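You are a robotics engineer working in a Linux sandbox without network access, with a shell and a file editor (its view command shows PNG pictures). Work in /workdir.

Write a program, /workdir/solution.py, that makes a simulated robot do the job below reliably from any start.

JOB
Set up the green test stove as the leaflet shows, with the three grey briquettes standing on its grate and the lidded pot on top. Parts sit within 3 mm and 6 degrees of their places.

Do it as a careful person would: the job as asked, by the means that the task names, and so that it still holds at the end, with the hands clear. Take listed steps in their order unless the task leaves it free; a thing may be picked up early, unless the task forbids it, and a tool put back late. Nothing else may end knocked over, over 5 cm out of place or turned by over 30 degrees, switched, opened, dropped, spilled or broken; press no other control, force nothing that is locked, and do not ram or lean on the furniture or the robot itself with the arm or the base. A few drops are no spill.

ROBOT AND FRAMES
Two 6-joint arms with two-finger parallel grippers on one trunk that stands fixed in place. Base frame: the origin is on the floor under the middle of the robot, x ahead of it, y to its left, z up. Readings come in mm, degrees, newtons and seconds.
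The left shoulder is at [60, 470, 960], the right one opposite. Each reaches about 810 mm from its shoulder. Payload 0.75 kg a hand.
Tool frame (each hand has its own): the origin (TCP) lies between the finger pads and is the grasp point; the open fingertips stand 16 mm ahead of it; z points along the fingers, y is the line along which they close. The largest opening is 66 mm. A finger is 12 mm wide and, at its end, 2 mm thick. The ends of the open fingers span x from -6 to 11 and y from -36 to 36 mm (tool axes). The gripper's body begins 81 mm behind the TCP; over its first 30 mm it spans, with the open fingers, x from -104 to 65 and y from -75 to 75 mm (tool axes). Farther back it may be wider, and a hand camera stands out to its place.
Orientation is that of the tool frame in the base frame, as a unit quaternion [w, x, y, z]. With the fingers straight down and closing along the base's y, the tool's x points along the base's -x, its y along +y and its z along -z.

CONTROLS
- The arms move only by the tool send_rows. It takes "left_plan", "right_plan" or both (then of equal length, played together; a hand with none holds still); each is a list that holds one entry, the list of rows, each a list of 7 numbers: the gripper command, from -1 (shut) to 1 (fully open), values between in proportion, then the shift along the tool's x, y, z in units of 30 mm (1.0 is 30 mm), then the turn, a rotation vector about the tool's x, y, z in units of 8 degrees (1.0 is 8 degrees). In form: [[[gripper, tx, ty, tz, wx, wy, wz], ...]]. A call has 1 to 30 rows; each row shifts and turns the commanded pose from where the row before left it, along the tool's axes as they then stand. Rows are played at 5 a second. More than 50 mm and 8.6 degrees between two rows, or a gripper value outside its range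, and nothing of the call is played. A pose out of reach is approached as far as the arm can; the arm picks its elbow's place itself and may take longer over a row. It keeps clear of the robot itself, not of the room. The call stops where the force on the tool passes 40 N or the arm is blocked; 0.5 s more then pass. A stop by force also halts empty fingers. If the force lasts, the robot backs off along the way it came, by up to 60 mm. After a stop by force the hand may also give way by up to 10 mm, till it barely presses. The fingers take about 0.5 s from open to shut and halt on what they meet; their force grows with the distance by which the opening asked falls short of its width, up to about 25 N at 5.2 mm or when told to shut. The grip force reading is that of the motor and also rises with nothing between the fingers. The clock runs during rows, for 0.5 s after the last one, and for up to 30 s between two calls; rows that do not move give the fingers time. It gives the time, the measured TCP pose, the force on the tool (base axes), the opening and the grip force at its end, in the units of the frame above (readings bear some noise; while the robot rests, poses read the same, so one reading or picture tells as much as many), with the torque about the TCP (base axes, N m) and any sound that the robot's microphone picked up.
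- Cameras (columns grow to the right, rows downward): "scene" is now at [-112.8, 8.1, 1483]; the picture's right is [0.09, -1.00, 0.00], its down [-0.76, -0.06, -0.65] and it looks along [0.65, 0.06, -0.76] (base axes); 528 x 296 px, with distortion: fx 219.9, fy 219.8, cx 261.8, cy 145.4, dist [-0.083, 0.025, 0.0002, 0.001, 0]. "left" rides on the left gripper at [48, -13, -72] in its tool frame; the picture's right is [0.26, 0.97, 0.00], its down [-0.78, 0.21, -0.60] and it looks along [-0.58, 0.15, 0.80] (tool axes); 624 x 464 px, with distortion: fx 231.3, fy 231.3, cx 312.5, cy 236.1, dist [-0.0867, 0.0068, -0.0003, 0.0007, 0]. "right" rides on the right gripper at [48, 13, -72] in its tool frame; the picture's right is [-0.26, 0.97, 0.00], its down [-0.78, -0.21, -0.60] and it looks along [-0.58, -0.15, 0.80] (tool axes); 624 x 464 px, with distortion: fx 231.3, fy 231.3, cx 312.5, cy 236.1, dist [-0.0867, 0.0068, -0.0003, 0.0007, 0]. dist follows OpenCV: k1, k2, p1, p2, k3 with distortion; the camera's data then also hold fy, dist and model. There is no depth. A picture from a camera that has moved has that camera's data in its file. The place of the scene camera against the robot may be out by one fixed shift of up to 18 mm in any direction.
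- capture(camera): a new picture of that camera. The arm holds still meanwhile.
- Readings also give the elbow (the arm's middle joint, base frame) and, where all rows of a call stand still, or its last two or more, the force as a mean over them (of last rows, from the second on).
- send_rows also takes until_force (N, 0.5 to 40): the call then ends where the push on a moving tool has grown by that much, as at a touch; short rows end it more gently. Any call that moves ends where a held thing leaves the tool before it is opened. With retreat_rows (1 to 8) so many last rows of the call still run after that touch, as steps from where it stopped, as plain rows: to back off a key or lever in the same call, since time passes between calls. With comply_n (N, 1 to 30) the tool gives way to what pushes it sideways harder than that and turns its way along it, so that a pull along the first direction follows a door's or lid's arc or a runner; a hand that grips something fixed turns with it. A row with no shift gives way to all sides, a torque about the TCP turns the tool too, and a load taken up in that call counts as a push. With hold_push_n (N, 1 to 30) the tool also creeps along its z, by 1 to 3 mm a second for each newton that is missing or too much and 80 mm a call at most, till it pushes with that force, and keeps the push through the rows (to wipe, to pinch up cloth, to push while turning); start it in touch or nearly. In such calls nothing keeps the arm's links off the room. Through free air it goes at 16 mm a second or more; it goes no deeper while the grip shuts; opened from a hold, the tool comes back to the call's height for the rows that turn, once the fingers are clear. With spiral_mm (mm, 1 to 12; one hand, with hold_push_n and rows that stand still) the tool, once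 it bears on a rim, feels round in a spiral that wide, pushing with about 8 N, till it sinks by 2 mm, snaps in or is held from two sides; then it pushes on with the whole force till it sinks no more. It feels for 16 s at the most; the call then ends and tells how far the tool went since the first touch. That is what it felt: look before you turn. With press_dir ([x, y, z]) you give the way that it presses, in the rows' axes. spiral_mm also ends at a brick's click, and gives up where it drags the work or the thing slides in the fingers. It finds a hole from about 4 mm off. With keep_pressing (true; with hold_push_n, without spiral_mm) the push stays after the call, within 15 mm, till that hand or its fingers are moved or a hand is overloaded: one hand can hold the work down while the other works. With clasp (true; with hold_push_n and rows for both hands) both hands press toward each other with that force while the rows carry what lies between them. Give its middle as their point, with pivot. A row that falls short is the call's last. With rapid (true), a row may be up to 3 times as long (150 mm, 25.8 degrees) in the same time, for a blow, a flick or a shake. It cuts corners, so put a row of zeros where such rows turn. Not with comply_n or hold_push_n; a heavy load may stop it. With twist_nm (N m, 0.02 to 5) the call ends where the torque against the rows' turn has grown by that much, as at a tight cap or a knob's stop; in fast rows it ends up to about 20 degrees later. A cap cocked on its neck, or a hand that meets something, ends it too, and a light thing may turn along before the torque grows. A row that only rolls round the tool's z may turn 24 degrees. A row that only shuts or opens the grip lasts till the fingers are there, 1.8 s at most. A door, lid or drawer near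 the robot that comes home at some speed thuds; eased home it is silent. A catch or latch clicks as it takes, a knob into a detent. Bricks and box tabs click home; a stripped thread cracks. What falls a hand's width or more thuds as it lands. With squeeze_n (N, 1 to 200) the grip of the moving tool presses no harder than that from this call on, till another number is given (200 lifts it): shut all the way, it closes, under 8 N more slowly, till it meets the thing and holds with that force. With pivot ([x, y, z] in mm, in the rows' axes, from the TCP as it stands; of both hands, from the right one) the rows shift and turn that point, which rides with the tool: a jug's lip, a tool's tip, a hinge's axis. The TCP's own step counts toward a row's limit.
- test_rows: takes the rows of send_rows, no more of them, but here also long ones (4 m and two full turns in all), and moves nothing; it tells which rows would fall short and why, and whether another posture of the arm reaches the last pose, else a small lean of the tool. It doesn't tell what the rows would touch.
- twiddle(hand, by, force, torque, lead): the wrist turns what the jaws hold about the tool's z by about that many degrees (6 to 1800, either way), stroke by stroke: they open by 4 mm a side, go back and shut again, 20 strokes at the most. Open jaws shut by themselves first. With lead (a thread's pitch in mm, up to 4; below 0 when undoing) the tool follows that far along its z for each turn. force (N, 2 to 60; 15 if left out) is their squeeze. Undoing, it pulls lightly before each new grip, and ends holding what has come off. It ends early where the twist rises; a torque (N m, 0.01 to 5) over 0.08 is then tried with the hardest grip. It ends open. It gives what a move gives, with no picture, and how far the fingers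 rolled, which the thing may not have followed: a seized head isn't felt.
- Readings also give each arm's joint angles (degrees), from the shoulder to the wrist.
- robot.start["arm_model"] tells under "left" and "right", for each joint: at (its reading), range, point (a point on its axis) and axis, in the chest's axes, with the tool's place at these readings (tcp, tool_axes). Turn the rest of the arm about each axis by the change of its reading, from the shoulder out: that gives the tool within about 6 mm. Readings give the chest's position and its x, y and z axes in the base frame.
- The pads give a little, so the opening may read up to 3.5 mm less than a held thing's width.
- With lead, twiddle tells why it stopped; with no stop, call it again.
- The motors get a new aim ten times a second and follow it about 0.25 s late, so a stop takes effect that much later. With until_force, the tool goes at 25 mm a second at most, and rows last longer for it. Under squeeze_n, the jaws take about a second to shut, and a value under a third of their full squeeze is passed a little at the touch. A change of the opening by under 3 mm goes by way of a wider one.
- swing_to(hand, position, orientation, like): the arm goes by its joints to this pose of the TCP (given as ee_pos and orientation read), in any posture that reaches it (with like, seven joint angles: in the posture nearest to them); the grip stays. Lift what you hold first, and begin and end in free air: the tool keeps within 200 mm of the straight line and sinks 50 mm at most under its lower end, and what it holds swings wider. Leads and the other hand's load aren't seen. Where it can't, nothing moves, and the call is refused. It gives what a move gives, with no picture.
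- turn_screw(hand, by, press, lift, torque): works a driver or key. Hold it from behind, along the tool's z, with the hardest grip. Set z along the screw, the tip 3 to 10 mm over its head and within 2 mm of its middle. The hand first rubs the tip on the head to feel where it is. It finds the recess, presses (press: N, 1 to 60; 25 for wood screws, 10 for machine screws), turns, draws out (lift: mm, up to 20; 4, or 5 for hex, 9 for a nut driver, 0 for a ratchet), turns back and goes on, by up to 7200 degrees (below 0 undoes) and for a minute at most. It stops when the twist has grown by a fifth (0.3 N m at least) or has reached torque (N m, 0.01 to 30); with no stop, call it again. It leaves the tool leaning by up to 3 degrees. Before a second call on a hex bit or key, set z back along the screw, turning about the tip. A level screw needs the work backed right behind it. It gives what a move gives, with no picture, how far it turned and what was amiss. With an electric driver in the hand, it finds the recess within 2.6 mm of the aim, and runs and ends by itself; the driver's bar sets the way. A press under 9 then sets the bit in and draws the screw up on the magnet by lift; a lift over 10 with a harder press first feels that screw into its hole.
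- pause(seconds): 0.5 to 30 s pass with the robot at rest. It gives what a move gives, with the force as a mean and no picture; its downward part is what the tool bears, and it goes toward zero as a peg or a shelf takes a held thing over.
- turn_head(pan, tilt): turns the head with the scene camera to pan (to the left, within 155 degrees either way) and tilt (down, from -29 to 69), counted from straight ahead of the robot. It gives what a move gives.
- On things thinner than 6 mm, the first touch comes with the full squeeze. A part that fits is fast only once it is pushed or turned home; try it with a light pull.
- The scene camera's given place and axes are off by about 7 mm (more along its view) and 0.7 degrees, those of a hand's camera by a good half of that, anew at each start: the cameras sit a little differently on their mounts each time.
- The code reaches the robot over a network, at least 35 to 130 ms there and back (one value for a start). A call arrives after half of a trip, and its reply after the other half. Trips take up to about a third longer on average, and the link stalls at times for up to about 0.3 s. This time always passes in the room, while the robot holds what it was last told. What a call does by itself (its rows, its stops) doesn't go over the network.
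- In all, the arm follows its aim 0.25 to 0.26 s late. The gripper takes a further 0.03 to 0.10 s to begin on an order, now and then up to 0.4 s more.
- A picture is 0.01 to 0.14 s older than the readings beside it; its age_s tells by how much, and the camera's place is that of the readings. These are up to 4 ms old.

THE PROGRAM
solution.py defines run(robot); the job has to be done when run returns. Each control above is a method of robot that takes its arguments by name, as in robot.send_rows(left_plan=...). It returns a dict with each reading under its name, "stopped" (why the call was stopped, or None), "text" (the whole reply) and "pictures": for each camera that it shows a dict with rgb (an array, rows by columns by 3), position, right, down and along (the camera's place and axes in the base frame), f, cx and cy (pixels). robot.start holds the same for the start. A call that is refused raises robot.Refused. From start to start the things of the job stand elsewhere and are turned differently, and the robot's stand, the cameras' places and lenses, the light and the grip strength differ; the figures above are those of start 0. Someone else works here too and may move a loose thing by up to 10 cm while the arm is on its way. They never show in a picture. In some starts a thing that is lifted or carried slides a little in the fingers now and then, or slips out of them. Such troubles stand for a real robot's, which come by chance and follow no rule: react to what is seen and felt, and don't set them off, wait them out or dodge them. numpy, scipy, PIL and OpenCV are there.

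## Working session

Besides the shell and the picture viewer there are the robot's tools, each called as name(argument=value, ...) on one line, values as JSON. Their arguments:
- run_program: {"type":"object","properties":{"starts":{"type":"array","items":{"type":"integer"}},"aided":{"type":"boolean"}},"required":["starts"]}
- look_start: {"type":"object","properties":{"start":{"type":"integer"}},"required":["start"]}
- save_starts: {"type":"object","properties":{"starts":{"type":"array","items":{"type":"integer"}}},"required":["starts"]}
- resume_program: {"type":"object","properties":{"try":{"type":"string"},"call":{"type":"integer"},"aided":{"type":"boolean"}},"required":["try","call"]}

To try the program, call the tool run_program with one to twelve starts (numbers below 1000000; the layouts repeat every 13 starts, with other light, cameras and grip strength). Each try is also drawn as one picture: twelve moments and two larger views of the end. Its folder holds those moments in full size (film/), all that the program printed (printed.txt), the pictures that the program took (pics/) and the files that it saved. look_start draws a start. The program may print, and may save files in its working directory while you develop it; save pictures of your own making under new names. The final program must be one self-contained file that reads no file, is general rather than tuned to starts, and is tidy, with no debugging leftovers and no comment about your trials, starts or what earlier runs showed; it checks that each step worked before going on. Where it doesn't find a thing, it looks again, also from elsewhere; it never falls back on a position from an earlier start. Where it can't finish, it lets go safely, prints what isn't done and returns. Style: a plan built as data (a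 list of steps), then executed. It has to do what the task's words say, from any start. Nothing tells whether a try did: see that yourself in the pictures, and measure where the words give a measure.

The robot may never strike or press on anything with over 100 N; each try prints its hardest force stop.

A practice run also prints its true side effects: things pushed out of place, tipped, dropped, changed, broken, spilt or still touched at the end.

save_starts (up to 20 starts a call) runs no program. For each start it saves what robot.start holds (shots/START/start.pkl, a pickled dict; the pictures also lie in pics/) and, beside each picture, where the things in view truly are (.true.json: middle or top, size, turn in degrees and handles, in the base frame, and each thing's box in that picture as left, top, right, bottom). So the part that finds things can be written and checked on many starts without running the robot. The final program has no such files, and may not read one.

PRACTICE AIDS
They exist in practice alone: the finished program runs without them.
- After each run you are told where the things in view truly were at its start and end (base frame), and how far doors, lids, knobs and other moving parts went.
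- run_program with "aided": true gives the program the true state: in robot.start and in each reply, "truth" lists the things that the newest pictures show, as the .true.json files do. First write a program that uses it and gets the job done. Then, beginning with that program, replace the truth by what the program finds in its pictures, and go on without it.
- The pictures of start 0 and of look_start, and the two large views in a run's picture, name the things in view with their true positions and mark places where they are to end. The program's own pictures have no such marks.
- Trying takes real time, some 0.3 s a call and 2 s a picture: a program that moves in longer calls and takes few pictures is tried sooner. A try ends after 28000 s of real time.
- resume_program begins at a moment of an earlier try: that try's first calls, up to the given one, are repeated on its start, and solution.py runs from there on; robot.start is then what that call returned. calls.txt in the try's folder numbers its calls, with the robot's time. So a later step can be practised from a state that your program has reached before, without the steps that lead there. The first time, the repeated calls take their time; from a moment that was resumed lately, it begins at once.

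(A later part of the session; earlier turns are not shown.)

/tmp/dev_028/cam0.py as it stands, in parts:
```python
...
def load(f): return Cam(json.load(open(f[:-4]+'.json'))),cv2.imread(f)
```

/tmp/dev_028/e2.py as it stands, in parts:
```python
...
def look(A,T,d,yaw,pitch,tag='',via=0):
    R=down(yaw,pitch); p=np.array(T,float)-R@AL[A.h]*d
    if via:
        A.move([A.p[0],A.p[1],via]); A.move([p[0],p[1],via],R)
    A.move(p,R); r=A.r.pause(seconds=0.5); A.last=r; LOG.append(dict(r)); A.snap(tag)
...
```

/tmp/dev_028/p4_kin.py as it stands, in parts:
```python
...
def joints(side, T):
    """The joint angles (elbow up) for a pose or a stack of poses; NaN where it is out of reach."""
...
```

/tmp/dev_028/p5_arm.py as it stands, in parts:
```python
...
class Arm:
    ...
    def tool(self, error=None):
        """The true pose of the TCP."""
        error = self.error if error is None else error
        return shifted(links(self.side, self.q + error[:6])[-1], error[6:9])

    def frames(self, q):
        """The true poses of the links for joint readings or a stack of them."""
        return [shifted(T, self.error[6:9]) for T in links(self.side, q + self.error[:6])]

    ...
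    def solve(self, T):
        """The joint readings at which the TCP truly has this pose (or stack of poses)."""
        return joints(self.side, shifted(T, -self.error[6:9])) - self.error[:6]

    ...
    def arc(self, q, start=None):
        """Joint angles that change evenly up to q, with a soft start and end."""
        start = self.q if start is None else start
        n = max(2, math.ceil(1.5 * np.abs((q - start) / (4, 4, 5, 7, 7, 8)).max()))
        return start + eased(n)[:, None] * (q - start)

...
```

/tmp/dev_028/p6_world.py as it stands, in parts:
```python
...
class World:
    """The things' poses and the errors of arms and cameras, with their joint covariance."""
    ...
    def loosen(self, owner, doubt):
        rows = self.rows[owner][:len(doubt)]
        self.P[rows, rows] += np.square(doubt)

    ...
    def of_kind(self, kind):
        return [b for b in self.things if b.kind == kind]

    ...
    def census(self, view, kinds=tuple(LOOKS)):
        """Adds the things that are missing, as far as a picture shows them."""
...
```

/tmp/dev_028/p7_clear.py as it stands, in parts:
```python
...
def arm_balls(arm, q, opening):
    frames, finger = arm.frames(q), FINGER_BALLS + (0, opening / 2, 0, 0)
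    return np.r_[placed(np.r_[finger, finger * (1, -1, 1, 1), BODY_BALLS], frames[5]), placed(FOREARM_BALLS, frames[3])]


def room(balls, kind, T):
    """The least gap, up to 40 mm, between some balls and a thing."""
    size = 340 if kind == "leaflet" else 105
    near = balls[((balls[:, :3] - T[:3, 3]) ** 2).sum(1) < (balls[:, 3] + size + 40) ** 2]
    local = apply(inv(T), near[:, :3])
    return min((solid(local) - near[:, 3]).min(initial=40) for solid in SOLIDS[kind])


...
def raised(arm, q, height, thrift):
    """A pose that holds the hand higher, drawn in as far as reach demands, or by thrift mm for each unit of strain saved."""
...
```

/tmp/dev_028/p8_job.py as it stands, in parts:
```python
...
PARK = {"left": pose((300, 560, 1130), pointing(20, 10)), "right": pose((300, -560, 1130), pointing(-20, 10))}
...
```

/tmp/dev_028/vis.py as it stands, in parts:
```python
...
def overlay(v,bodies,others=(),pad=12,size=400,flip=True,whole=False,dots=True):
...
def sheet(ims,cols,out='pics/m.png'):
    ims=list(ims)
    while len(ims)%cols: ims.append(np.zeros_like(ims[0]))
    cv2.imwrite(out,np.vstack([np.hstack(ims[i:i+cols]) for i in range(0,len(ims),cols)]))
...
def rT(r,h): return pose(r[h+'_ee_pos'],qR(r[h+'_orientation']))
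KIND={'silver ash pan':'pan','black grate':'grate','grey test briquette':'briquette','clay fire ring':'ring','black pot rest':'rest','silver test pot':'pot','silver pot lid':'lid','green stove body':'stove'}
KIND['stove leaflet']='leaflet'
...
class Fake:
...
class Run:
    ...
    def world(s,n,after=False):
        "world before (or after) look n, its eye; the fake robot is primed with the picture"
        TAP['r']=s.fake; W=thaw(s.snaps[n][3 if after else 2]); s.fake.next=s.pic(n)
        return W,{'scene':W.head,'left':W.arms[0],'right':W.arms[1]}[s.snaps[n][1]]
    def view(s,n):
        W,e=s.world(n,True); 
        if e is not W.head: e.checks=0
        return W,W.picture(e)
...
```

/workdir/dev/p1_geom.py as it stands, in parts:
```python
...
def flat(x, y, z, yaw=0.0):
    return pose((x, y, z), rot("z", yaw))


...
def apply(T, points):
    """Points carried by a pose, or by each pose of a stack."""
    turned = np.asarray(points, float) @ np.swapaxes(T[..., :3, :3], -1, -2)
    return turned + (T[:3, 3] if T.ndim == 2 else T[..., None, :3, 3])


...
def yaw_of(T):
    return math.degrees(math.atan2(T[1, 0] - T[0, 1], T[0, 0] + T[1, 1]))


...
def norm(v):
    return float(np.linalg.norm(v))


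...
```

```bash
cd /workdir && cat dev/p3_vision.py
```

```text
# ---------------------------------------------------------------- fitting meshes to pictures

class Body:
    """A thing with a mesh and a believed pose."""

    def __init__(self, kind, T, mesh=None):
        self.kind, self.T, self.mesh = kind, T, mesh or MESH[kind]
        self.held = False
        self.lost = False                       # in hand or not, it was not seen where it should be
        self.step = None                        # the step of the plan for which it was put in place
        self.votes, self.sure = None, True      # if nearly round: the evidence for each turn from its yaw, and whether that is settled
        self.match, self.seen = 0.0, 0          # in the latest fit: the share of edge points that matched, and their number

    def correct(self, step):
        self.T = nudged(self.T, step)


class Edges:
    """Points on a body's visible edges, with the change of colour expected across each."""

    def __init__(self, body, points, runs, change, vague):
        self.body, self.points, self.runs, self.change, self.vague = body, points, runs, change, vague

    def part(self, keep):
        return Edges(self.body, self.points[keep], self.runs[keep], self.change[keep], self.vague[keep])

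    def response(self, slope):
        """How well changes of colour suit the points. Where one side's colour is vague, any change counts in part."""
        size = np.linalg.norm(slope, axis=-1) + 1e-6
        along = np.maximum((slope * self.change).sum(-1), 0)
        return np.maximum(along * along / size, size * self.vague)


class View:
    """One picture with its camera."""

    def __init__(self, picture):
        self.rgb = np.asarray(picture["rgb"], np.float32)
        self.f = np.array([picture["f"], picture.get("fy", picture["f"])])
        self.centre = np.array([picture["cx"], picture["cy"]])
        self.dist = np.array(picture.get("dist", np.zeros(5)), float)
        axes = np.array([picture["right"], picture["down"], picture["along"]], float).T
        self.T = pose(picture["position"], Rotation.from_matrix(axes).as_matrix())
        self.blurs = {}
        self.free = np.zeros(self.rgb.shape[:2], np.float32)
        self.free[2:-2, 2:-2] = 1
        radii = np.arange(0, 2.6, 0.02)
        growth = np.diff(radii * (1 + radii ** 2 * np.polyval(self.dist[[4, 1, 0]], radii ** 2))) / 0.02
        self.widest = radii[np.argmax(np.r_[growth, 0] < 0.25)]     # beyond this the lens model folds back

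    def blurred(self, sigma):
        if sigma not in self.blurs:
            self.blurs[sigma] = cv2.GaussianBlur(self.rgb, (0, 0), sigma)
        return self.blurs[sigma]

    def pixels(self, rays):
        k1, k2, p1, p2, k3 = self.dist
        x, y = rays[..., 0], rays[..., 1]
        r2 = np.minimum(x * x + y * y, self.widest ** 2)
        gain = 1 + r2 * (k1 + r2 * (k2 + r2 * k3))
        bent = np.stack([x * gain + 2 * p1 * x * y + p2 * (r2 + 2 * x * x),
                         y * gain + 2 * p2 * x * y + p1 * (r2 + 2 * y * y)], -1)
        return bent * self.f + self.centre

    def rays(self, points):
        local = apply(inv(self.T), points)
        return local[..., :2] / np.maximum(local[..., 2:], 5.0)

    def sample(self, image, rays):
        uv = self.pixels(rays).astype(np.float32)
        return cv2.remap(image, uv[..., 0], uv[..., 1], cv2.INTER_LINEAR)

    def shows(self, rays):
        return (self.sample(self.free, rays) > 0.99) & (np.linalg.norm(rays, axis=-1) < self.widest)

    def distance(self, body):
        return norm(body.T[:3, 3] - self.T[:3, 3])

    def plain(self, body):
        """Whether a body that was just rated is in plain view."""
        middle = self.rays(apply(body.T, [[(0, 0, 25)]]))
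        return body.seen > 40 and norm(middle) < 1.1 and self.shows(middle).all()

    def silhouette(self, mesh, T, margin):
        mask = np.zeros(self.free.shape, np.uint8)
        borders = np.linspace(mesh.quads, np.roll(mesh.quads, -1, 1), 5).transpose(1, 2, 0, 3).reshape(-1, 20, 3)
        for border in self.pixels(self.rays(apply(T, borders))):
            cv2.fillPoly(mask, [np.round(border).astype(np.int32)], 1)
        return cv2.dilate(mask, np.ones((2 * margin + 1,) * 2)) > 0

    def colours(self):
        """For each family of colours, where the picture has it."""
        red, green, blue = np.moveaxis(self.blurred(0.7) + 8, 2, 0)
        warmth, blueness = np.log(red / green), np.log(blue / green)
        table = (warmth > 0.8) & (blueness < 0.2)
        light = np.maximum(red, green) / (np.median(red[table]) if table.any() else 200)
        leafy = (warmth < -0.18) & (blueness < -0.05)
        return {"table": table, "green": leafy, "dark": (warmth < 0.6) & (light < 0.62) & (blueness < 0.45) & ~leafy,
                "pale": (np.abs(warmth) < 0.3) & (np.abs(blueness) < 0.3) & (light > 0.55) & ~leafy,
                "clay": (warmth > 0.25) & (warmth < 0.8) & (blueness < -0.1) & (light > 0.4)}

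    def across(self, points, ahead):
        """The rays to edge points and the unit normals of the edges in the picture."""
        rays = self.rays(points)
        return rays, unit(self.rays(ahead) - rays)[..., ::-1] * (1, -1)

    def edges(self, bodies, others=(), count=520, anywhere=False, telling=False):
        """The visible edges of some bodies, given the others that may hide them or lie behind."""
        if not bodies:
            return []
        everything = list(dict.fromkeys([*bodies, *others]))
        quads = np.concatenate([apply(inv(self.T) @ b.T, b.mesh.quads) for b in everything])
        paint = np.concatenate([b.mesh.colours * (0.5 + 0.5 * np.maximum(b.mesh.normals @ b.T[2, :3], -0.3))[:, None]
                                for b in everything] + [[TABLE]])
        found = []
        for body in bodies:
            eye = apply(inv(body.T), self.T[:3, 3])
            spacing = 2.0 / self.f[0]
            points, runs, tells = body.mesh.outline(eye, spacing)
            if telling:
                points, runs = np.r_[points[:1], points[tells]], np.r_[runs[:1], runs[tells]]
            elif len(points) > count:
                points, runs, _ = body.mesh.outline(eye, spacing * len(points) / count)
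            rays, normals = self.across(apply(body.T, points), apply(body.T, points + 0.2 * runs))
            keep = np.linalg.norm(rays, axis=1) < self.widest if anywhere else self.shows(rays[None])[0]
            edge = Edges(body, points[:0], runs[:0], points[:0], np.zeros(0))
            if keep.any():
                side = 1.2 * normals[keep] / self.f[0]
                face, depth = cast(quads, np.concatenate([rays[keep], rays[keep] + side, rays[keep] - side]))
                face, depth = face.reshape(3, -1), depth.reshape(3, -1)
                change = paint[face[1]] - paint[face[2]]
                contrast = np.linalg.norm(change, axis=1) / (paint[face[1]] + paint[face[2]] + 40).mean(1)
                good = (depth[0] > apply(inv(self.T) @ body.T, points[keep])[:, 2] - 0.8) & (contrast > 0.12)
                keep[keep] = good
                vague = np.maximum(0.3 * (face[1:] < 0), 0.8 * (paint[face[1:]].sum(2) == 0)).max(0, initial=body.mesh.gloss)
                edge = Edges(body, points[keep], runs[keep], unit(change[good]), vague[good])
            found.append(edge)
        return found

    def measure(self, edge, reach):
        """Looks up to reach pixels across each edge point: the rays found, the normals and the weights."""
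        rays, normals = self.across(apply(edge.body.T, edge.points), apply(edge.body.T, edge.points + 0.2 * edge.runs))
        steps = np.arange(-reach - 1.5, reach + 1.6, 0.5)
        probes = rays[:, None] + normals[:, None] * (steps / self.f[0])[:, None]
        colours = self.sample(self.blurred(0.7), probes)
        response = edge.response((colours[:, 2:] - colours[:, :-2]).swapaxes(0, 1)).T
        strength = response / (colours[:, 1:-1].mean(2) + 40) * self.shows(probes)[:, 1:-1]
        middle = response[:, 1:-1]
        peak = (middle >= response[:, :-2]) & (middle > response[:, 2:]) & (strength[:, 1:-1] > 0.025)
        merit = peak * np.sqrt(np.clip(strength[:, 1:-1], 0, 0.3)) * np.exp(-0.5 * (steps[2:-2] / (0.8 * reach)) ** 2)
        k, rows = merit.argmax(1) + 1, np.arange(len(rays))
        before, at, after = (response[rows, k + i] for i in (-1, 0, 1))
        offset = steps[k + 1] + 0.25 * (before - after) / np.minimum(before - 2 * at + after, -1e-6)
        weight = (merit.max(1) > 0) * np.clip(strength[rows, k] / 0.12, 0, 1)
        return rays + normals * (np.where(weight > 0, offset, 0) / self.f[0])[:, None], normals, weight

    def residuals(self, edge, found, normals):
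        """How far (pixels) edge points lie from what was found, and the derivatives by the body's and camera's twists."""
        world = apply(edge.body.T, edge.points)
        local = apply(inv(self.T), world)
        depth = np.maximum(local[:, 2:], 5.0)
        rays = local[:, :2] / depth
        slope = np.c_[normals, -(normals * rays).sum(1)] * self.f[0] / depth @ self.T[:3, :3].T
        J = np.c_[slope, np.radians(np.cross(world - edge.body.T[:3, 3], slope)),
                  -slope, -np.radians(np.cross(world - self.T[:3, 3], slope))]
        return ((rays - found) * normals).sum(1) * self.f[0], J

    def slack(self, edge):
        """Within how many pixels each edge point can be expected to fit."""
        depth = apply(inv(self.T) @ edge.body.T, edge.points)[:, 2]
        return np.maximum(edge.body.mesh.rough * self.f[0] / np.maximum(depth, 50), 1.0)

    def reach(self, edge, slacks):
        return round(slacks * np.median(np.r_[self.slack(edge), 1]))

    def leeway(self, edge, prior):
        """By how many pixels an edge may be off, given the covariance of the body's and the camera's twists."""
        J = self.residuals(edge, *self.measure(edge, 1)[:2])[1]
        return math.sqrt(np.mean((J @ prior * J).sum(1)))

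    def fit(self, bodies, others, prior):
        """Moves the bodies and the camera till the edges lie on those in the picture. Held bodies ride with the camera.

        prior is the covariance of their twists, the camera's last. Gives the covariance after the fit.
        """
        riders = [b for b in dict.fromkeys([*bodies, *others]) if b.held]
        columns = [np.r_[6 * i:6 * i + 6, len(prior) - 6:len(prior)] for i in range(len(bodies))]
        stiffness, moved = np.linalg.inv(prior), np.zeros(len(prior))
        edges = self.edges(bodies, others)
        widest = np.clip([2.5 * self.leeway(e, prior[np.ix_(c, c)]) if len(e.points) else 0 for e, c in zip(edges, columns)], 3, 20)
        for turn in range(3 + math.ceil(math.log(widest.max() / 2, 1.5))):
            if turn % 3 == 2:
                edges = self.edges(bodies, others)
            reaches = np.maximum(np.round(2 * widest / 1.5 ** max(turn - 1, 0)) / 2, [self.reach(e, 2) for e in edges])
            measured = [(e, c, r, self.measure(e, r)) for e, c, r in zip(edges, columns, reaches) if len(e.points)]
            for _ in range(3):
                H, g = stiffness.copy(), stiffness @ moved
                for edge, c, reach, (found, normals, weight) in measured:
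                    error, J = self.residuals(edge, found, normals)
                    weight = 0.7 * weight / (1 + (error / (0.35 * reach)) ** 2) ** 2 / self.slack(edge) ** 2
                    H[np.ix_(c, c)] += J.T @ (J * weight[:, None])
                    g[c] += J.T @ (weight * error)
                step = -np.linalg.solve(H, g)
                moved += step
                for body, c in zip(bodies, columns):
                    body.correct(step[c[:6]])
                before, self.T = self.T, nudged(self.T, step[-6:])
                for body in riders:
                    body.T = self.T @ inv(before) @ body.T
        self.rate(bodies, others)
        return np.linalg.inv(H)

    def rate(self, bodies, others):
        """Notes for each body how many of its edge points are in view and what share of them matches."""
        for edge in self.edges(bodies, others):
            body = edge.body
            body.match, body.seen = 0.0, len(edge.points)
            if body.seen:
                found, normals, weight = self.measure(edge, self.reach(edge, 3))
                body.match = float(np.mean((np.abs(self.residuals(edge, found, normals)[0]) < self.slack(edge)) & (weight > 0)))

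    def scores(self, edge, poses, gauge):
        """How well a body's edges, blurred by gauge pixels, suit the picture at each of a stack of poses."""
        rays, normals = self.across(apply(poses, edge.points), apply(poses, edge.points + 0.2 * edge.runs))
        a, b = (self.sample(self.blurred(0.8 * gauge), rays + normals * side * gauge / self.f[0]) for side in (1, -1))
        strength = np.minimum(edge.response(a - b) / ((a + b).mean(2) / 2 + 40), 0.5)
        shown = self.shows(rays)
        return (np.sqrt(strength) * shown).sum(1) / np.maximum(shown.sum(1), 0.5 * len(edge.points))

    def search(self, bodies, others, pivot, prior, gauges=(5, 3, 2, 1)):
        """The rigid motion of some bodies, drawn as a twist about a pivot, that best suits the picture."""
        edges = [e for e in self.edges(bodies, others, 110, True) if len(e.points) > 8]
        random = np.random.default_rng(0)
        best = np.zeros((1, 6))
        for turn, gauge in enumerate(gauges):
            count, scatter = (1000, 0.3 * 0.55 ** turn) if turn else (3000, 1.2)
            twists = np.r_[best, best[random.integers(len(best), size=count)]
                           + scatter * random.multivariate_normal(np.zeros(6), prior, count)]
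            motions = nudged(pivot, twists) @ inv(pivot)
            total = np.zeros(len(twists))
            for edge in edges:
                total += len(edge.points) * self.scores(edge, motions @ edge.body.T, gauge)
            best = twists[np.argsort(-total)[:60 // (turn + 1)]]
        return nudged(pivot, best[0]) @ inv(pivot)

    def scan(self, body, others, radius, yaws):
        """The best of the places and turns round a body's pose, with its score."""
        home = body.T
        pixel = self.distance(body) / self.f[0]
        stride = max(1.3 * pixel, radius / 8)
        span = np.arange(-math.ceil(radius / stride), math.ceil(radius / stride) + 1) * stride
        shifts = np.array([(x, y, 0, 0, 0, 0) for x in span for y in span if math.hypot(x, y) <= radius + stride / 2])
        best = (-1.0, home)
        for yaw in yaws:
            body.T = nudged(home, (0, 0, 0, 0, 0, yaw))
            edge = self.edges([body], others, 180, True)[0]
            if len(edge.points) > 8:
                poses = nudged(body.T, shifts)
                scores = self.scores(edge, poses, max(1, round(0.6 * stride / pixel)))
                best = max(best, (scores.max(), poses[scores.argmax()]), key=lambda entry: entry[0])
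        body.T = home
        return best

    def evidence(self, body, others, yaws):
        """For each turn of a nearly round body: how much its keys, notches or handles speak for it."""
        home, votes = body.T, np.zeros(len(yaws))
        pixel = self.distance(body) / self.f[0]
        others = [b for b in others if b.held or norm(b.T[:3, 3] - home[:3, 3]) < 170]

        def outline(yaw, **how):
            body.T = nudged(home, (0, 0, 0, 0, 0, yaw))
            edge = self.edges([body], others, 1500, **how)[0]
            return edge, tuple(np.round(self.pixels(self.rays(apply(body.T, edge.points)))).astype(int).T[::-1])

        layers = np.zeros((5, *self.free.shape), np.uint8)
        for layer, yaw in zip(layers, np.arange(0, 120, 24)):
            layer[outline(yaw)[1]] = 1
        always = sum(cv2.dilate(layer, np.ones((5, 5))) for layer in layers) > 3
        for i, yaw in enumerate(yaws):
            edge, at = outline(yaw, telling=True)
            edge = edge.part(~always[at])
            if len(edge.points) > 3:
                votes[i] = (self.scores(edge, body.T[None], max(1, round(0.9 / pixel)))[0] - 0.2) * 2 * len(edge.points)
        body.T = home
        return votes
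```

View /workdir/pics/m.png

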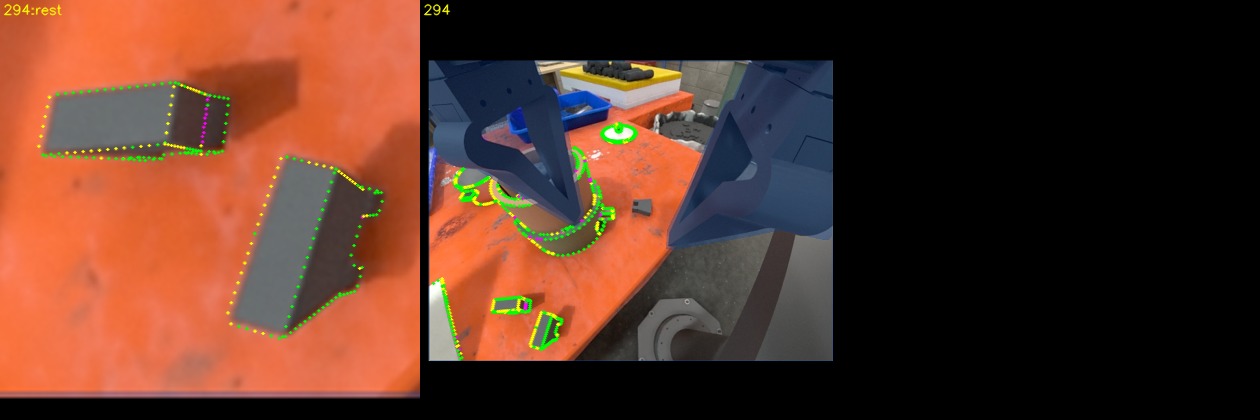

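```bash
cd /workdir && cat > /tmp/a.py <<'E'
exec(open('dev/vis.py').read())
R=Run('028_start43'); W,v=R.view(294); W.census(v)
b=W.things[-1]; print(b.T, apply(b.T,(0,0,20)), b.match)
print([t for t in R.snaps[294][4] if 'rest' in t['name']])
sheet([overlay(v,[b],W.things,size=400),overlay(v,[b],W.things,size=400,dots=False)],2)
E
OMP_NUM_THREADS=1 python3 /tmp/a.py
```

```text
[[  0.61  -0.    -0.79 441.05]
 [ -0.79   0.    -0.61 -55.3 ]
 [  0.     1.     0.   757.91]
 [  0.     0.     0.     1.  ]] [425.23 -67.54 757.91] 0.0
[{'name': 'black pot rest', 'centre': [414.0, -79.0, 758.0], 'size': [38.0, 16.0, 40.0], 'yaw': -53.0, 'tilt': 90, 'foot_top_z': [750.0, 766.0]}, {'name': 'black pot rest', 'centre': [359.0, 170.0, 770.0], 'size': [38.0, 16.0, 40.0], 'yaw': -53.0, 'tilt': 0, 'foot_top_z': [750.0, 790.0]}, {'name': 'black pot rest', 'centre': [418.0, 193.0, 770.0], 'size': [38.0, 16.0, 40.0], 'yaw': 55.0, 'tilt': 0, 'foot_top_z': [750.0, 790.0]}]
```

View /workdir/pics/m.png

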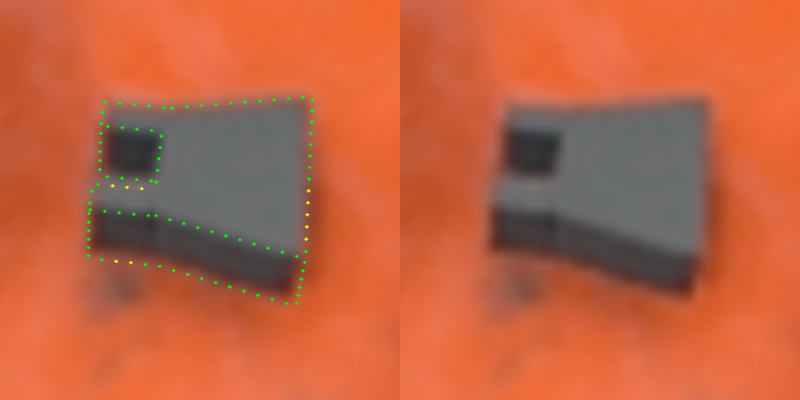

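```bash
cd /workdir && cat dev/s2.py | head -30; python3 dev/s2.py 028 briquette | cut -c1-170
```

```text
import glob,collections,numpy as np,re,sys
R=collections.defaultdict(list)
for f in sorted(glob.glob('runs/%s_*/diag.txt'%sys.argv[1])):
    for l in open(f):
        w=l.split()
        if len(w)>3 and w[2]=='PICK': p=int(re.findall(r'pitch (\d+)',l)[0]); side=re.findall(r'(left|right) pitch',l)[0][0]; slid=None
        if 'slid [' in l: slid=np.array(re.findall(r'slid \[(.*?)\]',l)[0].split(),float)
        if len(w)>3 and w[2]=='insert': ins=np.array(re.findall(r'\[(.*?)\]',l)[0].split(),float)
        if len(w)>3 and w[2]=='PUT' and 'fwd' in l:
            b,t=[np.array(x.split(),float) for x in re.findall(r'\[(.*?)\]',l)[2:4]]
            R[w[3]].append((f.split('start')[1][:-9],side,p,b,t,np.hypot(*ins[:2]),slid))
for k,v in R.items():
    b=np.array([x[3] for x in v]); t=np.array([x[4] for x in v])
    print(k,len(v),'true mean',t.mean(0).round(1),'sd',t.std(0).round(1),'true-bel mean',(t-b).mean(0).round(1),'sd',(t-b).std(0).round(1),'max %.1f'%np.linalg.norm(t,axis=1).max())
for k in sys.argv[2:]:
    print(' | '.join('%s%s%d i%.1f b%.1f,%.1f t%.1f,%.1f%s'%(s,side,p,i,*b,*t,' S%.0f'%sl[4] if abs(sl[4])>1.5 else '') for s,side,p,b,t,i,sl in sorted(R[k],key=lambda x:(x[1],x[2]))))
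pan 12 true mean [-1.6  0.6] sd [0.5 0.8] true-bel mean [-1.8  0.4] sd [0.5 0.4] max 3.2
grate 12 true mean [ 0.1 -0.4] sd [0.9 0.6] true-bel mean [ 0.3 -0.1] sd [0.4 0.5] max 1.4
briquette 39 true mean [0.2 0.1] sd [1.4 0.8] true-bel mean [0.3 0.2] sd [0.9 0.5] max 4.7
ring 11 true mean [0.7 0.3] sd [0.7 0.5] true-bel mean [0.4 0.2] sd [0.4 0.4] max 1.4
rest 32 true mean [ 0.1 -0.3] sd [0.9 0.5] true-bel mean [-0.2  0.2] sd [0.7 0.8] max 1.7
pot 10 true mean [ 0.4 -0.8] sd [1.1 1.1] true-bel mean [-0.2  0.1] sd [0.6 0.4] max 3.1
lid 10 true mean [ 0.6 -0.4] sd [0.5 1. ] true-bel mean [-0.3 -0.2] sd [0.6 0.6] max 2.0
39l10 i0.7 b0.0,-0.2 t-0.9,0.5 | 40l10 i0.6 b-0.9,0.1 t-0.9,0.5 | 41l10 i0.9 b-0.7,-0.1 t-0.4,0.7 | 42l10 i0.9 b0.2,-0.4 t-0.1,-0.7 | 45l10 i0.3 b-0.6,-0.2 t-1.1,-0.5 | 4
```

```bash
cd /workdir && python3 dev/s2.py 028 briquette | tail -1 | tr '|' '\n' | paste - - - ; awk '/PICK briquette/{c++} c>=1' runs/028_start41/diag.txt | awk '/PICK ring/{exit} {print}' | grep -v "jaws\|aim\|weight" | cut -c1-190 | tail -42
```

```text
39l10 i0.7 b0.0,-0.2 t-0.9,0.5 	 40l10 i0.6 b-0.9,0.1 t-0.9,0.5 	 41l10 i0.9 b-0.7,-0.1 t-0.4,0.7 
 42l10 i0.9 b0.2,-0.4 t-0.1,-0.7 	 45l10 i0.3 b-0.6,-0.2 t-1.1,-0.5 	 46l10 i0.4 b-0.3,-0.2 t0.9,0.5 
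 47l10 i0.2 b-0.4,0.2 t-0.9,0.5 	 48l10 i0.9 b0.9,0.0 t1.1,-0.5 	 41l20 i0.2 b-0.8,0.2 t-1.8,0.8 
 43l20 i0.9 b0.3,0.5 t0.1,0.2 	 46l20 i0.1 b-1.0,0.4 t-1.6,1.2 	 48l20 i0.4 b0.2,-0.1 t0.9,-0.5 
 50l20 i0.7 b-0.4,-0.5 t-1.1,-0.5 	 51l20 i1.0 b0.6,0.2 t0.7,0.7 	 51l20 i0.8 b-0.2,0.3 t-1.1,-0.5 
 44l30 i0.9 b-1.2,-0.9 t-1.1,-0.5 	 47l40 i1.0 b-0.7,0.0 t-1.0,0.3 	 50r20 i0.6 b0.3,-0.2 t0.4,-0.7 
 42r30 i0.8 b-0.2,-0.4 t-1.0,0.7 	 50r30 i1.1 b-0.2,-1.2 t0.2,-1.2 	 39r40 i0.5 b-0.3,-0.6 t1.1,-0.0 
 40r40 i0.8 b-0.4,0.7 t-0.3,1.4 	 41r40 i0.4 b1.6,-0.3 t4.6,-0.8 	 42r40 i0.9 b0.6,-1.4 t0.2,-1.2 
 43r40 i1.0 b1.3,0.4 t3.3,0.7 	 44r40 i0.4 b-0.0,-0.3 t0.4,0.7 	 45r40 i0.5 b-0.1,-0.1 t1.1,-0.3 
 46r40 i0.1 b-1.4,0.0 t-1.0,0.7 	 48r40 i0.4 b-0.6,0.0 t-1.0,0.7 	 39r50 i0.4 b0.0,0.0 t0.1,0.2 
 40r50 i0.9 b-1.1,1.1 t0.1,1.6 	 41r50 i1.2 b-0.7,0.7 t-1.3,0.2 	 43r50 i1.1 b0.9,-0.3 t0.8,-0.5 
 44r50 i0.7 b-0.1,0.7 t0.9,0.9 	 45r50 i0.9 b0.1,1.0 t1.0,0.7 	 46r50 i1.3 b0.9,1.4 t3.0,1.5 
 48r50 i0.7 b1.1,-0.6 t2.3,-0.5 	 51r50 i0.3 b-0.5,-0.4 t0.6,-0.6 	 47r60 i1.0 b0.8,-0.7 t2.5,-1.4
 253  448   look right st92 ri94 li99 gr70 br92 br78 br77
 259  456   look right st95 ri95 li87 br88 br76 br76
 261  460   look right st91 ri97 li97 gr83 BR91 br77 br86 | slid [0. 0. 0. 0. 0. 0.] tilt 0.1 true 0
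 263  464   look right st94 ri82 pa71 li97 gr96 BR88 br82 re98 | slid [-0.  0. -0. -0.  0. -0.] tilt 0.4 true 1 off [-1.2  1.7 85. ]
 265  467   look right st93 ri77 pa74 li94 gr100 BR89 br73 re94 re91 | slid [-0.  0. -0. -0.  0. -0.] tilt 0.3 true 0 off [-0.9 -0.9 43.9]
 267  470   look right st85 ri71 pa79 gr100 BR90 br72 re94 re92 | slid [-0.1 -0.  -0.1 -0.   0.  -0. ] tilt 0.2 true 0 off [-0.  -1.8 15.3]
 272  476   look right st94 ri78 pa77 gr100 BR89 br65 re92 re90 | slid [-0.1 -0.  -0.1 -0.   0.  -0. ] tilt 0.1 true 0 off [0.7 0.4 0.7]
 272  476   insert table True [0.7 0.4 0.7]
 276  481   look right st95 ri78 pa80 li98 gr100 br91 br72 re88 re89 re93
 276  481 PUT briquette [1.4 0.1 0.1] 
 276  481   again
 276  481 PICK briquette [296.3 -59.6 750.1] left pitch 20 w 35 cost 1.4 to goal
 283  500   look left st74 ri91 pa70 li100 gr81 br90 br63
 285  502   look left st72 ri89 pa82 br94 re100
 291  510   look left st72 ri85 pa91 br97 re85
 293  514   look left st73 ri92 pa80 li100 gr82 BR92 br55 | slid [ 0. -0. -0. -0. -0. -0.] tilt 0.8 true 1
 295  518   look left st78 ri81 po69 gr77 BR64 br72 br74 re70 | slid [ 0.1 -0.  -0.  -0.   0.   0. ] tilt 0.2 true 0 off [ 0.3  0.3 80.9]
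 297  520   look left st76 ri90 li81 po61 gr67 BR51 br80 br84 re56 | slid [ 0.1 -0.  -0.  -0.   0.   0. ] tilt 0.1 true 0 off [ 0.4 -1.2 44.3]
 299  523   look left st74 ri98 li96 po79 gr77 BR57 br86 br85 re65 | slid [ 0.1 -0.  -0.  -0.   0.   0. ] tilt 0.2 true 0 off [-0.4  0.4 14.1]
 302  527   look left st75 ri82 gr69 BR69 br85 br84 re66 | slid [ 0.1 -0.  -0.  -0.   0.1  0. ] tilt 0.4 true 0 off [-1.1  0.8 -1.2]
 302  527   insert briquette True [-1.1  0.8 -1.2]
 304  530   look left st70 ri93 li85 po81 gr76 BR57 br88 br88 re69 | slid [ 0.1 -0.  -0.  -0.   0.1 -0. ] tilt 0.2 true 0 off [-0.1  0.9 14. ]
 310  537   look left st80 ri83 po25! gr74 BR75 br84 br85 re69 | slid [ 0.1 -0.  -0.  -0.   0.1 -0. ] tilt 0.4 true 0 off [ 0.1 -0.2 -1. ]
 310  537   insert briquette True [ 0.1 -0.2 -1. ]
 314  542   look left st76 ri92 li92 po72 gr73 br80 br84 br84 re67
 314  542 PUT briquette [0.8 0.  0.1] true [ 2.  -0.5  0. ] tilt 0 fwd/left bel [-0.8  0.2] true [-1.8  0.8]
 314  542 STEP stand the second briquette on the grate
 314  542 REGAIN briquette [427.2  85.3 806.2]
 318  548   look left st83 ri94 pa50 li89 po71 gr65 br68 br75 br85 re62
 318  548 PICK briquette [427.1  85.7 806.2] left pitch 10 w 35 cost 3.5 to goal
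 322  557   look left st87 ri95 li97 gr84 br81 br48 br55 re81 re72
 324  559   look left st91 ri100 li90 gr72 br73 br67 br62 re83 re81
 328  564   look left st90 ri97 li88 gr58 br66 br69 br78
 330  568   look left st84 ri89 li98 gr87 br79 BR75 br55 re86 | slid [ 0.  0. -0.  0. -0.  0.] tilt 0.3 true 1
 332  570   look left st88 ri92 li96 gr89 br77 BR84 br57 re84 | slid [ 0.  0. -0.  0. -0.  0.] tilt 0.2 true 1 off [ 0.3  0.3 78.6]
 334  572   look left st94 ri95 li90 gr88 br62 BR90 br75 re96 | slid [ 0.  0. -0.  0. -0.  0.] tilt 0.3 true 1 off [ 0.8 -0.5 46.3]
 336  575   look left st80 ri94 li87 gr72 br64 BR88 br80 | slid [ 0.   0.1 -0.   0.  -0.   0. ] tilt 0.3 true 1 off [ 0.5 -0.5 14.9]
 342  582   look left st84 ri94 li87 gr56 br69 BR91 br80 | slid [ 0.   0.1 -0.   0.  -0.   0. ] tilt 0.1 true 1 off [-0.8 -0.4 -0.1]
 342  582   insert briquette True [-0.8 -0.4 -0.1]
 346  587   look left st87 ri91 li93 gr78 br69 br70 br64 re79 re74
 346  587 PUT briquette [0.7 0.  0.1] true [ 0.8 -0.5  0. ] tilt 0 fwd/left bel [-0.7 -0.1] true [-0.4  0.7]
 346  587 STEP set the fire ring on the keys
```

```bash
cd /workdir && cat > dev/s6.py <<'E'
exec(open('dev/vis.py').read())
import re
E=[]
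for f in sorted(glob.glob('runs/%s_*/diag.txt'%sys.argv[1])):
    L=open(f).read().split('\n'); ns=[int(l.split()[0]) for l in L if 'PUT briquette' in l and 'true' in l]
    R=Run(f.split('/')[1]); o=f.split('start')[1][:-9]
    for n in ns[-1:]:
        W0,_=R.world(n,True); W,e=R.world(n)
        B=[b for b in W.things if b.kind=='briquette' and b.step]
        for b in B: W.loosen(b,(float(sys.argv[2]),)*2+(0,0,0,0))
        W.look(e); tr=R.snaps[n][4]
        ts=[t for t in tr if 'stove body' in t['name']][0]; S=W.of_kind('stove')[0]; S0=W0.of_kind('stove')[0]
        for b,b0 in zip(B,[b for b in W0.things if b.kind=='briquette' and b.step]):
            rel=(b.T-S.T)[:2,3]; rel0=(b0.T-S0.T)[:2,3]
            c=[np.subtract(t['centre'],ts['centre'])[:2] for t in tr if 'test briq' in t['name']]; t=min(c,key=lambda p:norm(p-rel))
            place=(flat(0,0,0,ts['yaw']+round((yaw_of(S.T)-ts['yaw'])/90)*90)@b.step.place)[:2,3]; pl=(S.T@b.step.place-S.T)[:2,3]
            o+=' | %s true %.1f old %.1f new %.1f m%.0f'%(e.side[0],norm(t-place),norm(rel0-pl),norm(rel-pl),100*b.match); E.append((*(rel0-t),*(rel-t)))
    print(o)
E=np.array(E); print(E.mean(0),E.std(0))
E
OMP_NUM_THREADS=1 python3 dev/s6.py 028 2
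```

```text
39 | l true 1.1 old 0.8 new 1.1 m79 | l true 1.0 old 0.1 new 0.1 m81 | l true 0.3 old 0.3 new 0.3 m86
40 | l true 1.4 old 1.0 new 0.8 m74 | l true 1.6 old 1.7 new 2.1 m82 | l true 1.0 old 0.9 new 1.2 m81
41 | l true 2.0 old 0.6 new 0.5 m67 | l true 0.8 old 0.7 new 0.6 m72 | l true 1.3 old 1.8 new 1.9 m65
42 | l true 1.2 old 1.2 new 1.1 m81 | l true 0.8 old 0.5 new 0.5 m85 | l true 1.2 old 1.6 new 1.0 m76
43 | l true 0.3 old 0.6 new 0.4 m82 | l true 3.3 old 1.7 new 1.9 m88 | l true 2.3 old 1.3 new 1.5 m89
44 | l true 0.8 old 1.3 new 1.2 m81 | l true 1.2 old 0.7 new 0.6 m81 | l true 1.2 old 1.5 new 1.7 m77
45 | l true 1.2 old 0.6 new 1.0 m78 | l true 1.1 old 0.7 new 1.3 m60 | l true 1.2 old 1.4 new 1.2 m83
46 | l true 1.2 old 0.9 new 0.8 m69 | l true 1.0 old 0.3 new 0.3 m75 | l true 2.0 old 1.3 new 1.3 m60
47 | l true 1.1 old 1.4 new 1.8 m84 | l true 1.0 old 0.4 new 0.9 m64 | l true 2.9 old 1.7 new 1.9 m65
48 | l true 1.0 old 0.3 new 0.4 m61 | l true 1.2 old 0.6 new 0.4 m65 | l true 1.2 old 0.9 new 0.8 m71
50 | l true 1.2 old 0.7 new 0.8 m79 | l true 1.2 old 0.7 new 0.2 m92 | l true 0.8 old 1.1 new 0.5 m80
51 | l true 1.0 old 0.3 new 0.2 m80 | l true 1.2 old 0.3 new 0.6 m86 | l true 0.8 old 1.2 new 1.3 m81
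[-0.11 -0.33 -0.1  -0.19] [0.57 0.51 0.6  0.53]
```

```bash
cd /workdir && for d in runs/028_start*; do echo $(basename $d | cut -c10-) $(grep "PICK pan.*goal" $d/diag.txt | tail -1 | grep -o "\(left\|right\) pitch [0-9]*") $(grep -B8 "PUT pan.*true" $d/diag.txt | grep "aim\|insert\|PUT" | tail -3 | cut -c11-120 | sed 's/fwd.left//; s/  */ /g'); done
```

```text
39 right pitch 20 aim [0.4 2.7 0.8] at [-0.1 -1.1 1.1] q [52. 63.] insert pan True [ 0.2 -1.7 0.2] PUT pan [0.3 0.4 0.4] true [1. 1. 0.] tilt 0 bel [ 0.3 -0.1] true [-0.8 0.7]
40 right pitch 20 aim [-0. 1.7 -1. ] at [-0.5 -0.9 2. ] q [53. 62.] insert pan True [-0.8 -1.2 1.9] PUT pan [1.8 0.5 0.3] true [2.2 1. 0. ] tilt 0 bel [-0. 1.8] true [-0.8 2.1]
41 right pitch 20 aim [ 0. 1.7 -1. ] at [-0.8 -1.5 0.9] q [53. 61.] insert pan True [-0.2 -0.9 1.3] PUT pan [0.6 0.4 0.5] true [2. 1. 0.] tilt 0 bel [0.2 0.5] true [-1.5 1.4]
42 right pitch 15 aim [-0. 1.7 -1. ] at [-2.4 0.1 2.3] q [47. 74.] insert pan True [-1. 1.5 6.2] PUT pan [1.3 0.3 0.6] true [2. 1. 0.] tilt 0 bel [1. 0.8] true [-1.5 1.4]
43 right pitch 20 aim [ 0. 1.7 -1. ] at [ 1. -1. 2.4] q [49. 72.] insert pan True [ 1.1 -0.5 1.8] PUT pan [0.8 0.4 0.7] true [1.5 1. 0. ] tilt 0 bel [ 0.5 -0.7] true [-1.5 0. ]
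44 right pitch 20 aim [-0. 1.7 0.8] at [-1.4 -0.6 2.5] q [52. 63.] insert pan True [-0.8 -1.7 0.7] PUT pan [0.6 0.5 0.8] true [1.5 1. 0. ] tilt 0 bel [ 0.4 -0.4] true [-1.5 0. ]
45 right pitch 15 aim [ 0. 1.7 -1. ] at [-0.5 -0.1 3.5] q [60. 45.] insert pan True [-0.5 -0.2 2.5] PUT pan [1.9 0.6 0.6] true [2. 1. 0.] tilt 0 bel [-0.1 1.9] true [-1.5 1.4]
46 right pitch 20 aim [-0. 1.7 -1. ] at [-0.2 -0.5 1.6] q [53. 62.] insert pan True [-0.2 -0.6 2.2] PUT pan [0.4 0.4 0.7] true [1.5 1. 0. ] tilt 0 bel [0.4 0. ] true [-1.5 0. ]
47 right pitch 30 aim [-0. -5. 0.5] at [-0.1 -3.1 2.7] q [63. 43.] insert pan True [ 0.4 -0.9 1. ] PUT pan [1. 0.5 0.7] true [1.5 1. 1. ] tilt 0 bel [ 0.9 -0.2] true [-1.5 -0. ]
48 right pitch 20 aim [-0. 1.7 0.8] at [-0.3 -2.1 1.5] q [52. 62.] insert pan True [ 0.9 -0.6 1.6] PUT pan [0.1 0.4 0.4] true [1.5 1. 1. ] tilt 0 bel [ 0. -0.1] true [-1.5 -0. ]
50 right pitch 15 aim [-0.1 2.7 0.8] at [-0.1 -1.6 3.1] q [42. 82.] insert pan True [-0.5 -1.4 4.2] PUT pan [1.3 0.3 0.3] true [3.2 1. 1. ] tilt 0 bel [-1.3 0.5] true [-2.9 1.3]
51 right pitch 25 aim [ 0. -5. 0.5] at [-1.3 -3.9 3.1] q [55. 59.] insert pan True [ 0.5 -1.4 0.9] PUT pan [1.4 0.3 0.3] true [2.3 1. 1. ] tilt 0 bel [ 0.4 -1.3] true [-2.1 -0.8]
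```

```bash
cd /workdir && ls start0/pics shots | head -40 | tr '\n' ' '; f=$(ls shots/0/pics/*scene*true.json 2>/dev/null | head -1); echo $f; python3 -c "
import json,sys
d=json.load(open('$f'))
for t in (d if isinstance(d,list) else d.get('things',d)):
    if any(k in t['name'] for k in ('pan','stove','place','briq')): print(t)
" | cut -c1-330
```

```text
shots: 0 1 10 11 12 2 3 4 5 6 7 8 9  start0/pics: 000_left.json 000_left.png 000_right.json 000_right.png 000_scene.json 000_scene.png shots/0/pics/000_scene.true.json
{'name': 'silver ash pan', 'centre': [356.0, -276.0, 764.0], 'size': [68.0, 140.0, 29.0], 'yaw': -71.0, 'tilt': 0, 'foot_top_z': [750.0, 779.0], 'box': [331, 155, 362, 190]}
{'name': 'grey test briquette', 'centre': [315.0, -77.0, 783.0], 'size': [35.0, 35.0, 66.0], 'yaw': -48.0, 'tilt': 0, 'foot_top_z': [750.0, 816.0], 'box': [291, 168, 303, 185]}
{'name': 'grey test briquette', 'centre': [488.0, -237.0, 783.0], 'size': [35.0, 35.0, 66.0], 'yaw': -95.0, 'tilt': 0, 'foot_top_z': [750.0, 816.0], 'box': [329, 136, 341, 151]}
{'name': 'grey test briquette', 'centre': [478.0, -309.0, 783.0], 'size': [35.0, 35.0, 66.0], 'yaw': -4.0, 'tilt': 0, 'foot_top_z': [750.0, 816.0], 'box': [346, 138, 359, 154]}
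{'name': 'green stove body', 'centre': [450.0, 100.0, 785.0], 'size': [150.0, 150.0, 71.0], 'yaw': -45.0, 'tilt': 0, 'foot_top_z': [750.0, 821.0], 'box': [232, 127, 271, 166]}
```

View /workdir/start0/pics/000_scene.png

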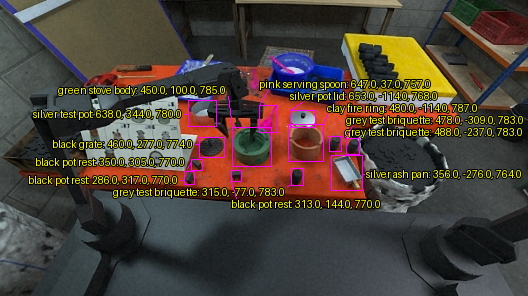

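```bash
cd /workdir && cat > dev/s7.py <<'E'
exec(open('dev/vis.py').read())
for f in sorted(glob.glob('runs/%s_*/diag.txt'%sys.argv[1])):
    R=Run(f.split('/')[1]); last={}; o=''
    for n,s in sorted(R.snaps.items()):
        for t in s[4]:
            if t['name'] not in KIND or 'leaflet' in t['name'] or 'stove' in t['name']:
                c=[k for k in last if k[0]==t['name'] and norm(np.subtract(last[k][1],t['centre']))<0.1]
                same=[k for k in last if k[0]==t['name']]
                if c: last[c[0]]=(n,t['centre'],t['yaw'])
                elif same and ('leaflet' in t['name'] or 'stove' in t['name']):
                    k=same[0]; d=norm(np.subtract(last[k][1],t['centre']))
                    if d>1.5: o+=' | %s %d-%d %s->%s'%(t['name'][-7:],last[k][0],n,np.r_[last[k][1][:2],last[k][2]].astype(int),np.r_[t['centre'][:2],t['yaw']].astype(int))
                    last[k]=(n,t['centre'],t['yaw'])
                else: last[t['name'],len(same)]=(n,t['centre'],t['yaw'])
    print(f.split('start')[1][:-9],o)
E
OMP_NUM_THREADS=1 python3 dev/s7.py 028
```

```text
39 
40 
41 
42  | ve body 95-107 [400 100 -45]->[402 102 -45]
43 
44 
45 
46 
47 
48 
50 
51 
```

```bash
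cd /workdir && cat > /tmp/a.py <<'E'
exec(open('dev/vis.py').read())
for name in ('028_start47','028_start50','028_start45'):
    R=Run(name); o=''; last=None
    print({t['name'] for s in R.snaps.values() for t in s[4] if 'leaf' in t['name']})
    for n,s in sorted(R.snaps.items()):
        for t in s[4]:
            if 'leaf' in t['name'] and (t['centre'],t['yaw'])!=last: last=(t['centre'],t['yaw']); o+=' %d:%s'%(n,last)
    print(name,o[:600])
E
OMP_NUM_THREADS=1 python3 /tmp/a.py; python3 -c "
import json
d=json.load(open('/workdir/shots/8/pics/000_scene.true.json'))
print([t['name'] for t in d])"
```

```text
{'stove leaflet'}
028_start47  8:([487.0, 612.0, 883.0], -90.0)
{'stove leaflet'}
028_start50  7:([370.0, 513.0, 883.0], -89.0)
{'stove leaflet'}
028_start45  8:([399.0, 613.0, 883.0], -89.0)Traceback (most recent call last):
  File "<string>", line 4, in <module>
    print([t['name'] for t in d])
           ~^^^^^^^^
TypeError: string indices must be integers, not 'str'
```

```bash
cd /workdir && cat > /tmp/a.py <<'E'
exec(open('dev/vis.py').read())
for n in range(13):
    st=pickle.load(open('shots/%d/start.pkl'%n,'rb')); W=World(Fake(st)); arm=W.arms[0]
    d=json.load(open('shots/%d/pics/000_scene.true.json'%n)); tr=[v for v in d.values() if isinstance(v,list)][0]
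    S=[t for t in tr if 'stove body' in t['name']]
    S={0:(450,100),1:(450,100),2:(450,100),5:(450,100),7:(450,100),9:(450,100),10:(450,100),3:(400,100),4:(500,50),6:(400,150),8:(500,150),11:(400,50),12:(500,100)}[n]
    L=flat(S[0]-26,S[1]+465,750)
    high=arm.solve(raised(arm,arm.q,max(1.0,1130-arm.tool()[2,3]),0.1))
    path=np.r_[[arm.q],arm.arc(high),arm.arc(joints(arm.side,PARK[arm.side]),high)]
    g=[room(arm_balls(arm,q,66),'leaflet',L) for q in path]
    print(n,arm.tool()[:3,3].round(),arm.q.round(),arm.frames(high)[5][:3,3].round(),'min gap %.0f at %d/%d'%(min(g),np.argmin(g),len(g)),arm.frames(path[np.argmin(g)])[5][:3,3].round(),[ (t['centre']) for t in tr if 'leaf' in t['name']])
E
OMP_NUM_THREADS=1 python3 /tmp/a.py
```

```text
0 [334. 117. 984.] [-52.  19.  79.   0.  83. -52.] [ 334.  117. 1130.] min gap 40 at 0/40 [334. 117. 984.] []
1 [ 328.  135. 1056.] [-51.  14.  72.   0.  94. -51.] [ 328.  135. 1130.] min gap 40 at 0/36 [ 328.  135. 1056.] []
2 [337. 107. 984.] [-53.  21.  76.  -0.  84. -53.] [ 337.  107. 1130.] min gap 40 at 0/41 [337. 107. 984.] []
3 [348.  61. 984.] [-55.  30.  61.  -0.  90. -55.] [ 325.   94. 1130.] min gap 40 at 0/38 [348.  61. 984.] []
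4 [345.  76. 983.] [-54.  27.  66.   0.  88. -54.] [ 328.  100. 1130.] min gap 40 at 0/39 [345.  76. 983.] []
5 [ 275.   95. 1057.] [-60.  15.  71.  -0.  95. -60.] [ 275.   95. 1130.] min gap 40 at 0/39 [ 275.   95. 1057.] []
6 [ 267.  114. 1075.] [-60.  11.  73.  -0.  97. -60.] [ 267.  114. 1130.] min gap 40 at 0/37 [ 267.  114. 1075.] []
7 [ 332.  123. 1026.] [-52.  17.  74.  -0.  90. -52.] [ 332.  123. 1130.] min gap 40 at 0/38 [ 332.  123. 1026.] []
8 [ 321.  149. 1045.] [-51.  11.  79.  -0.  91. -51.] [ 321.  149. 1130.] min gap 40 at 0/35 [ 321.  149. 1045.] []
9 [342.  91. 984.] [-53.  24.  71.   0.  86. -53.] [ 336.   99. 1130.] min gap 40 at 0/41 [342.  91. 984.] []
10 [ 322.  148. 1050.] [-51.  11.  77.   0.  92. -51.] [ 322.  148. 1130.] min gap 40 at 0/34 [ 322.  148. 1050.] []
11 [ 281.   74. 1051.] [-61.  20.  65.  -0.  96. -61.] [ 281.   73. 1130.] min gap 40 at 0/40 [ 281.   74. 1051.] []
12 [ 337.  109. 1025.] [-53.  20.  70.   0.  91. -53.] [ 337.  109. 1130.] min gap 40 at 0/39 [ 337.  109. 1025.] []
```

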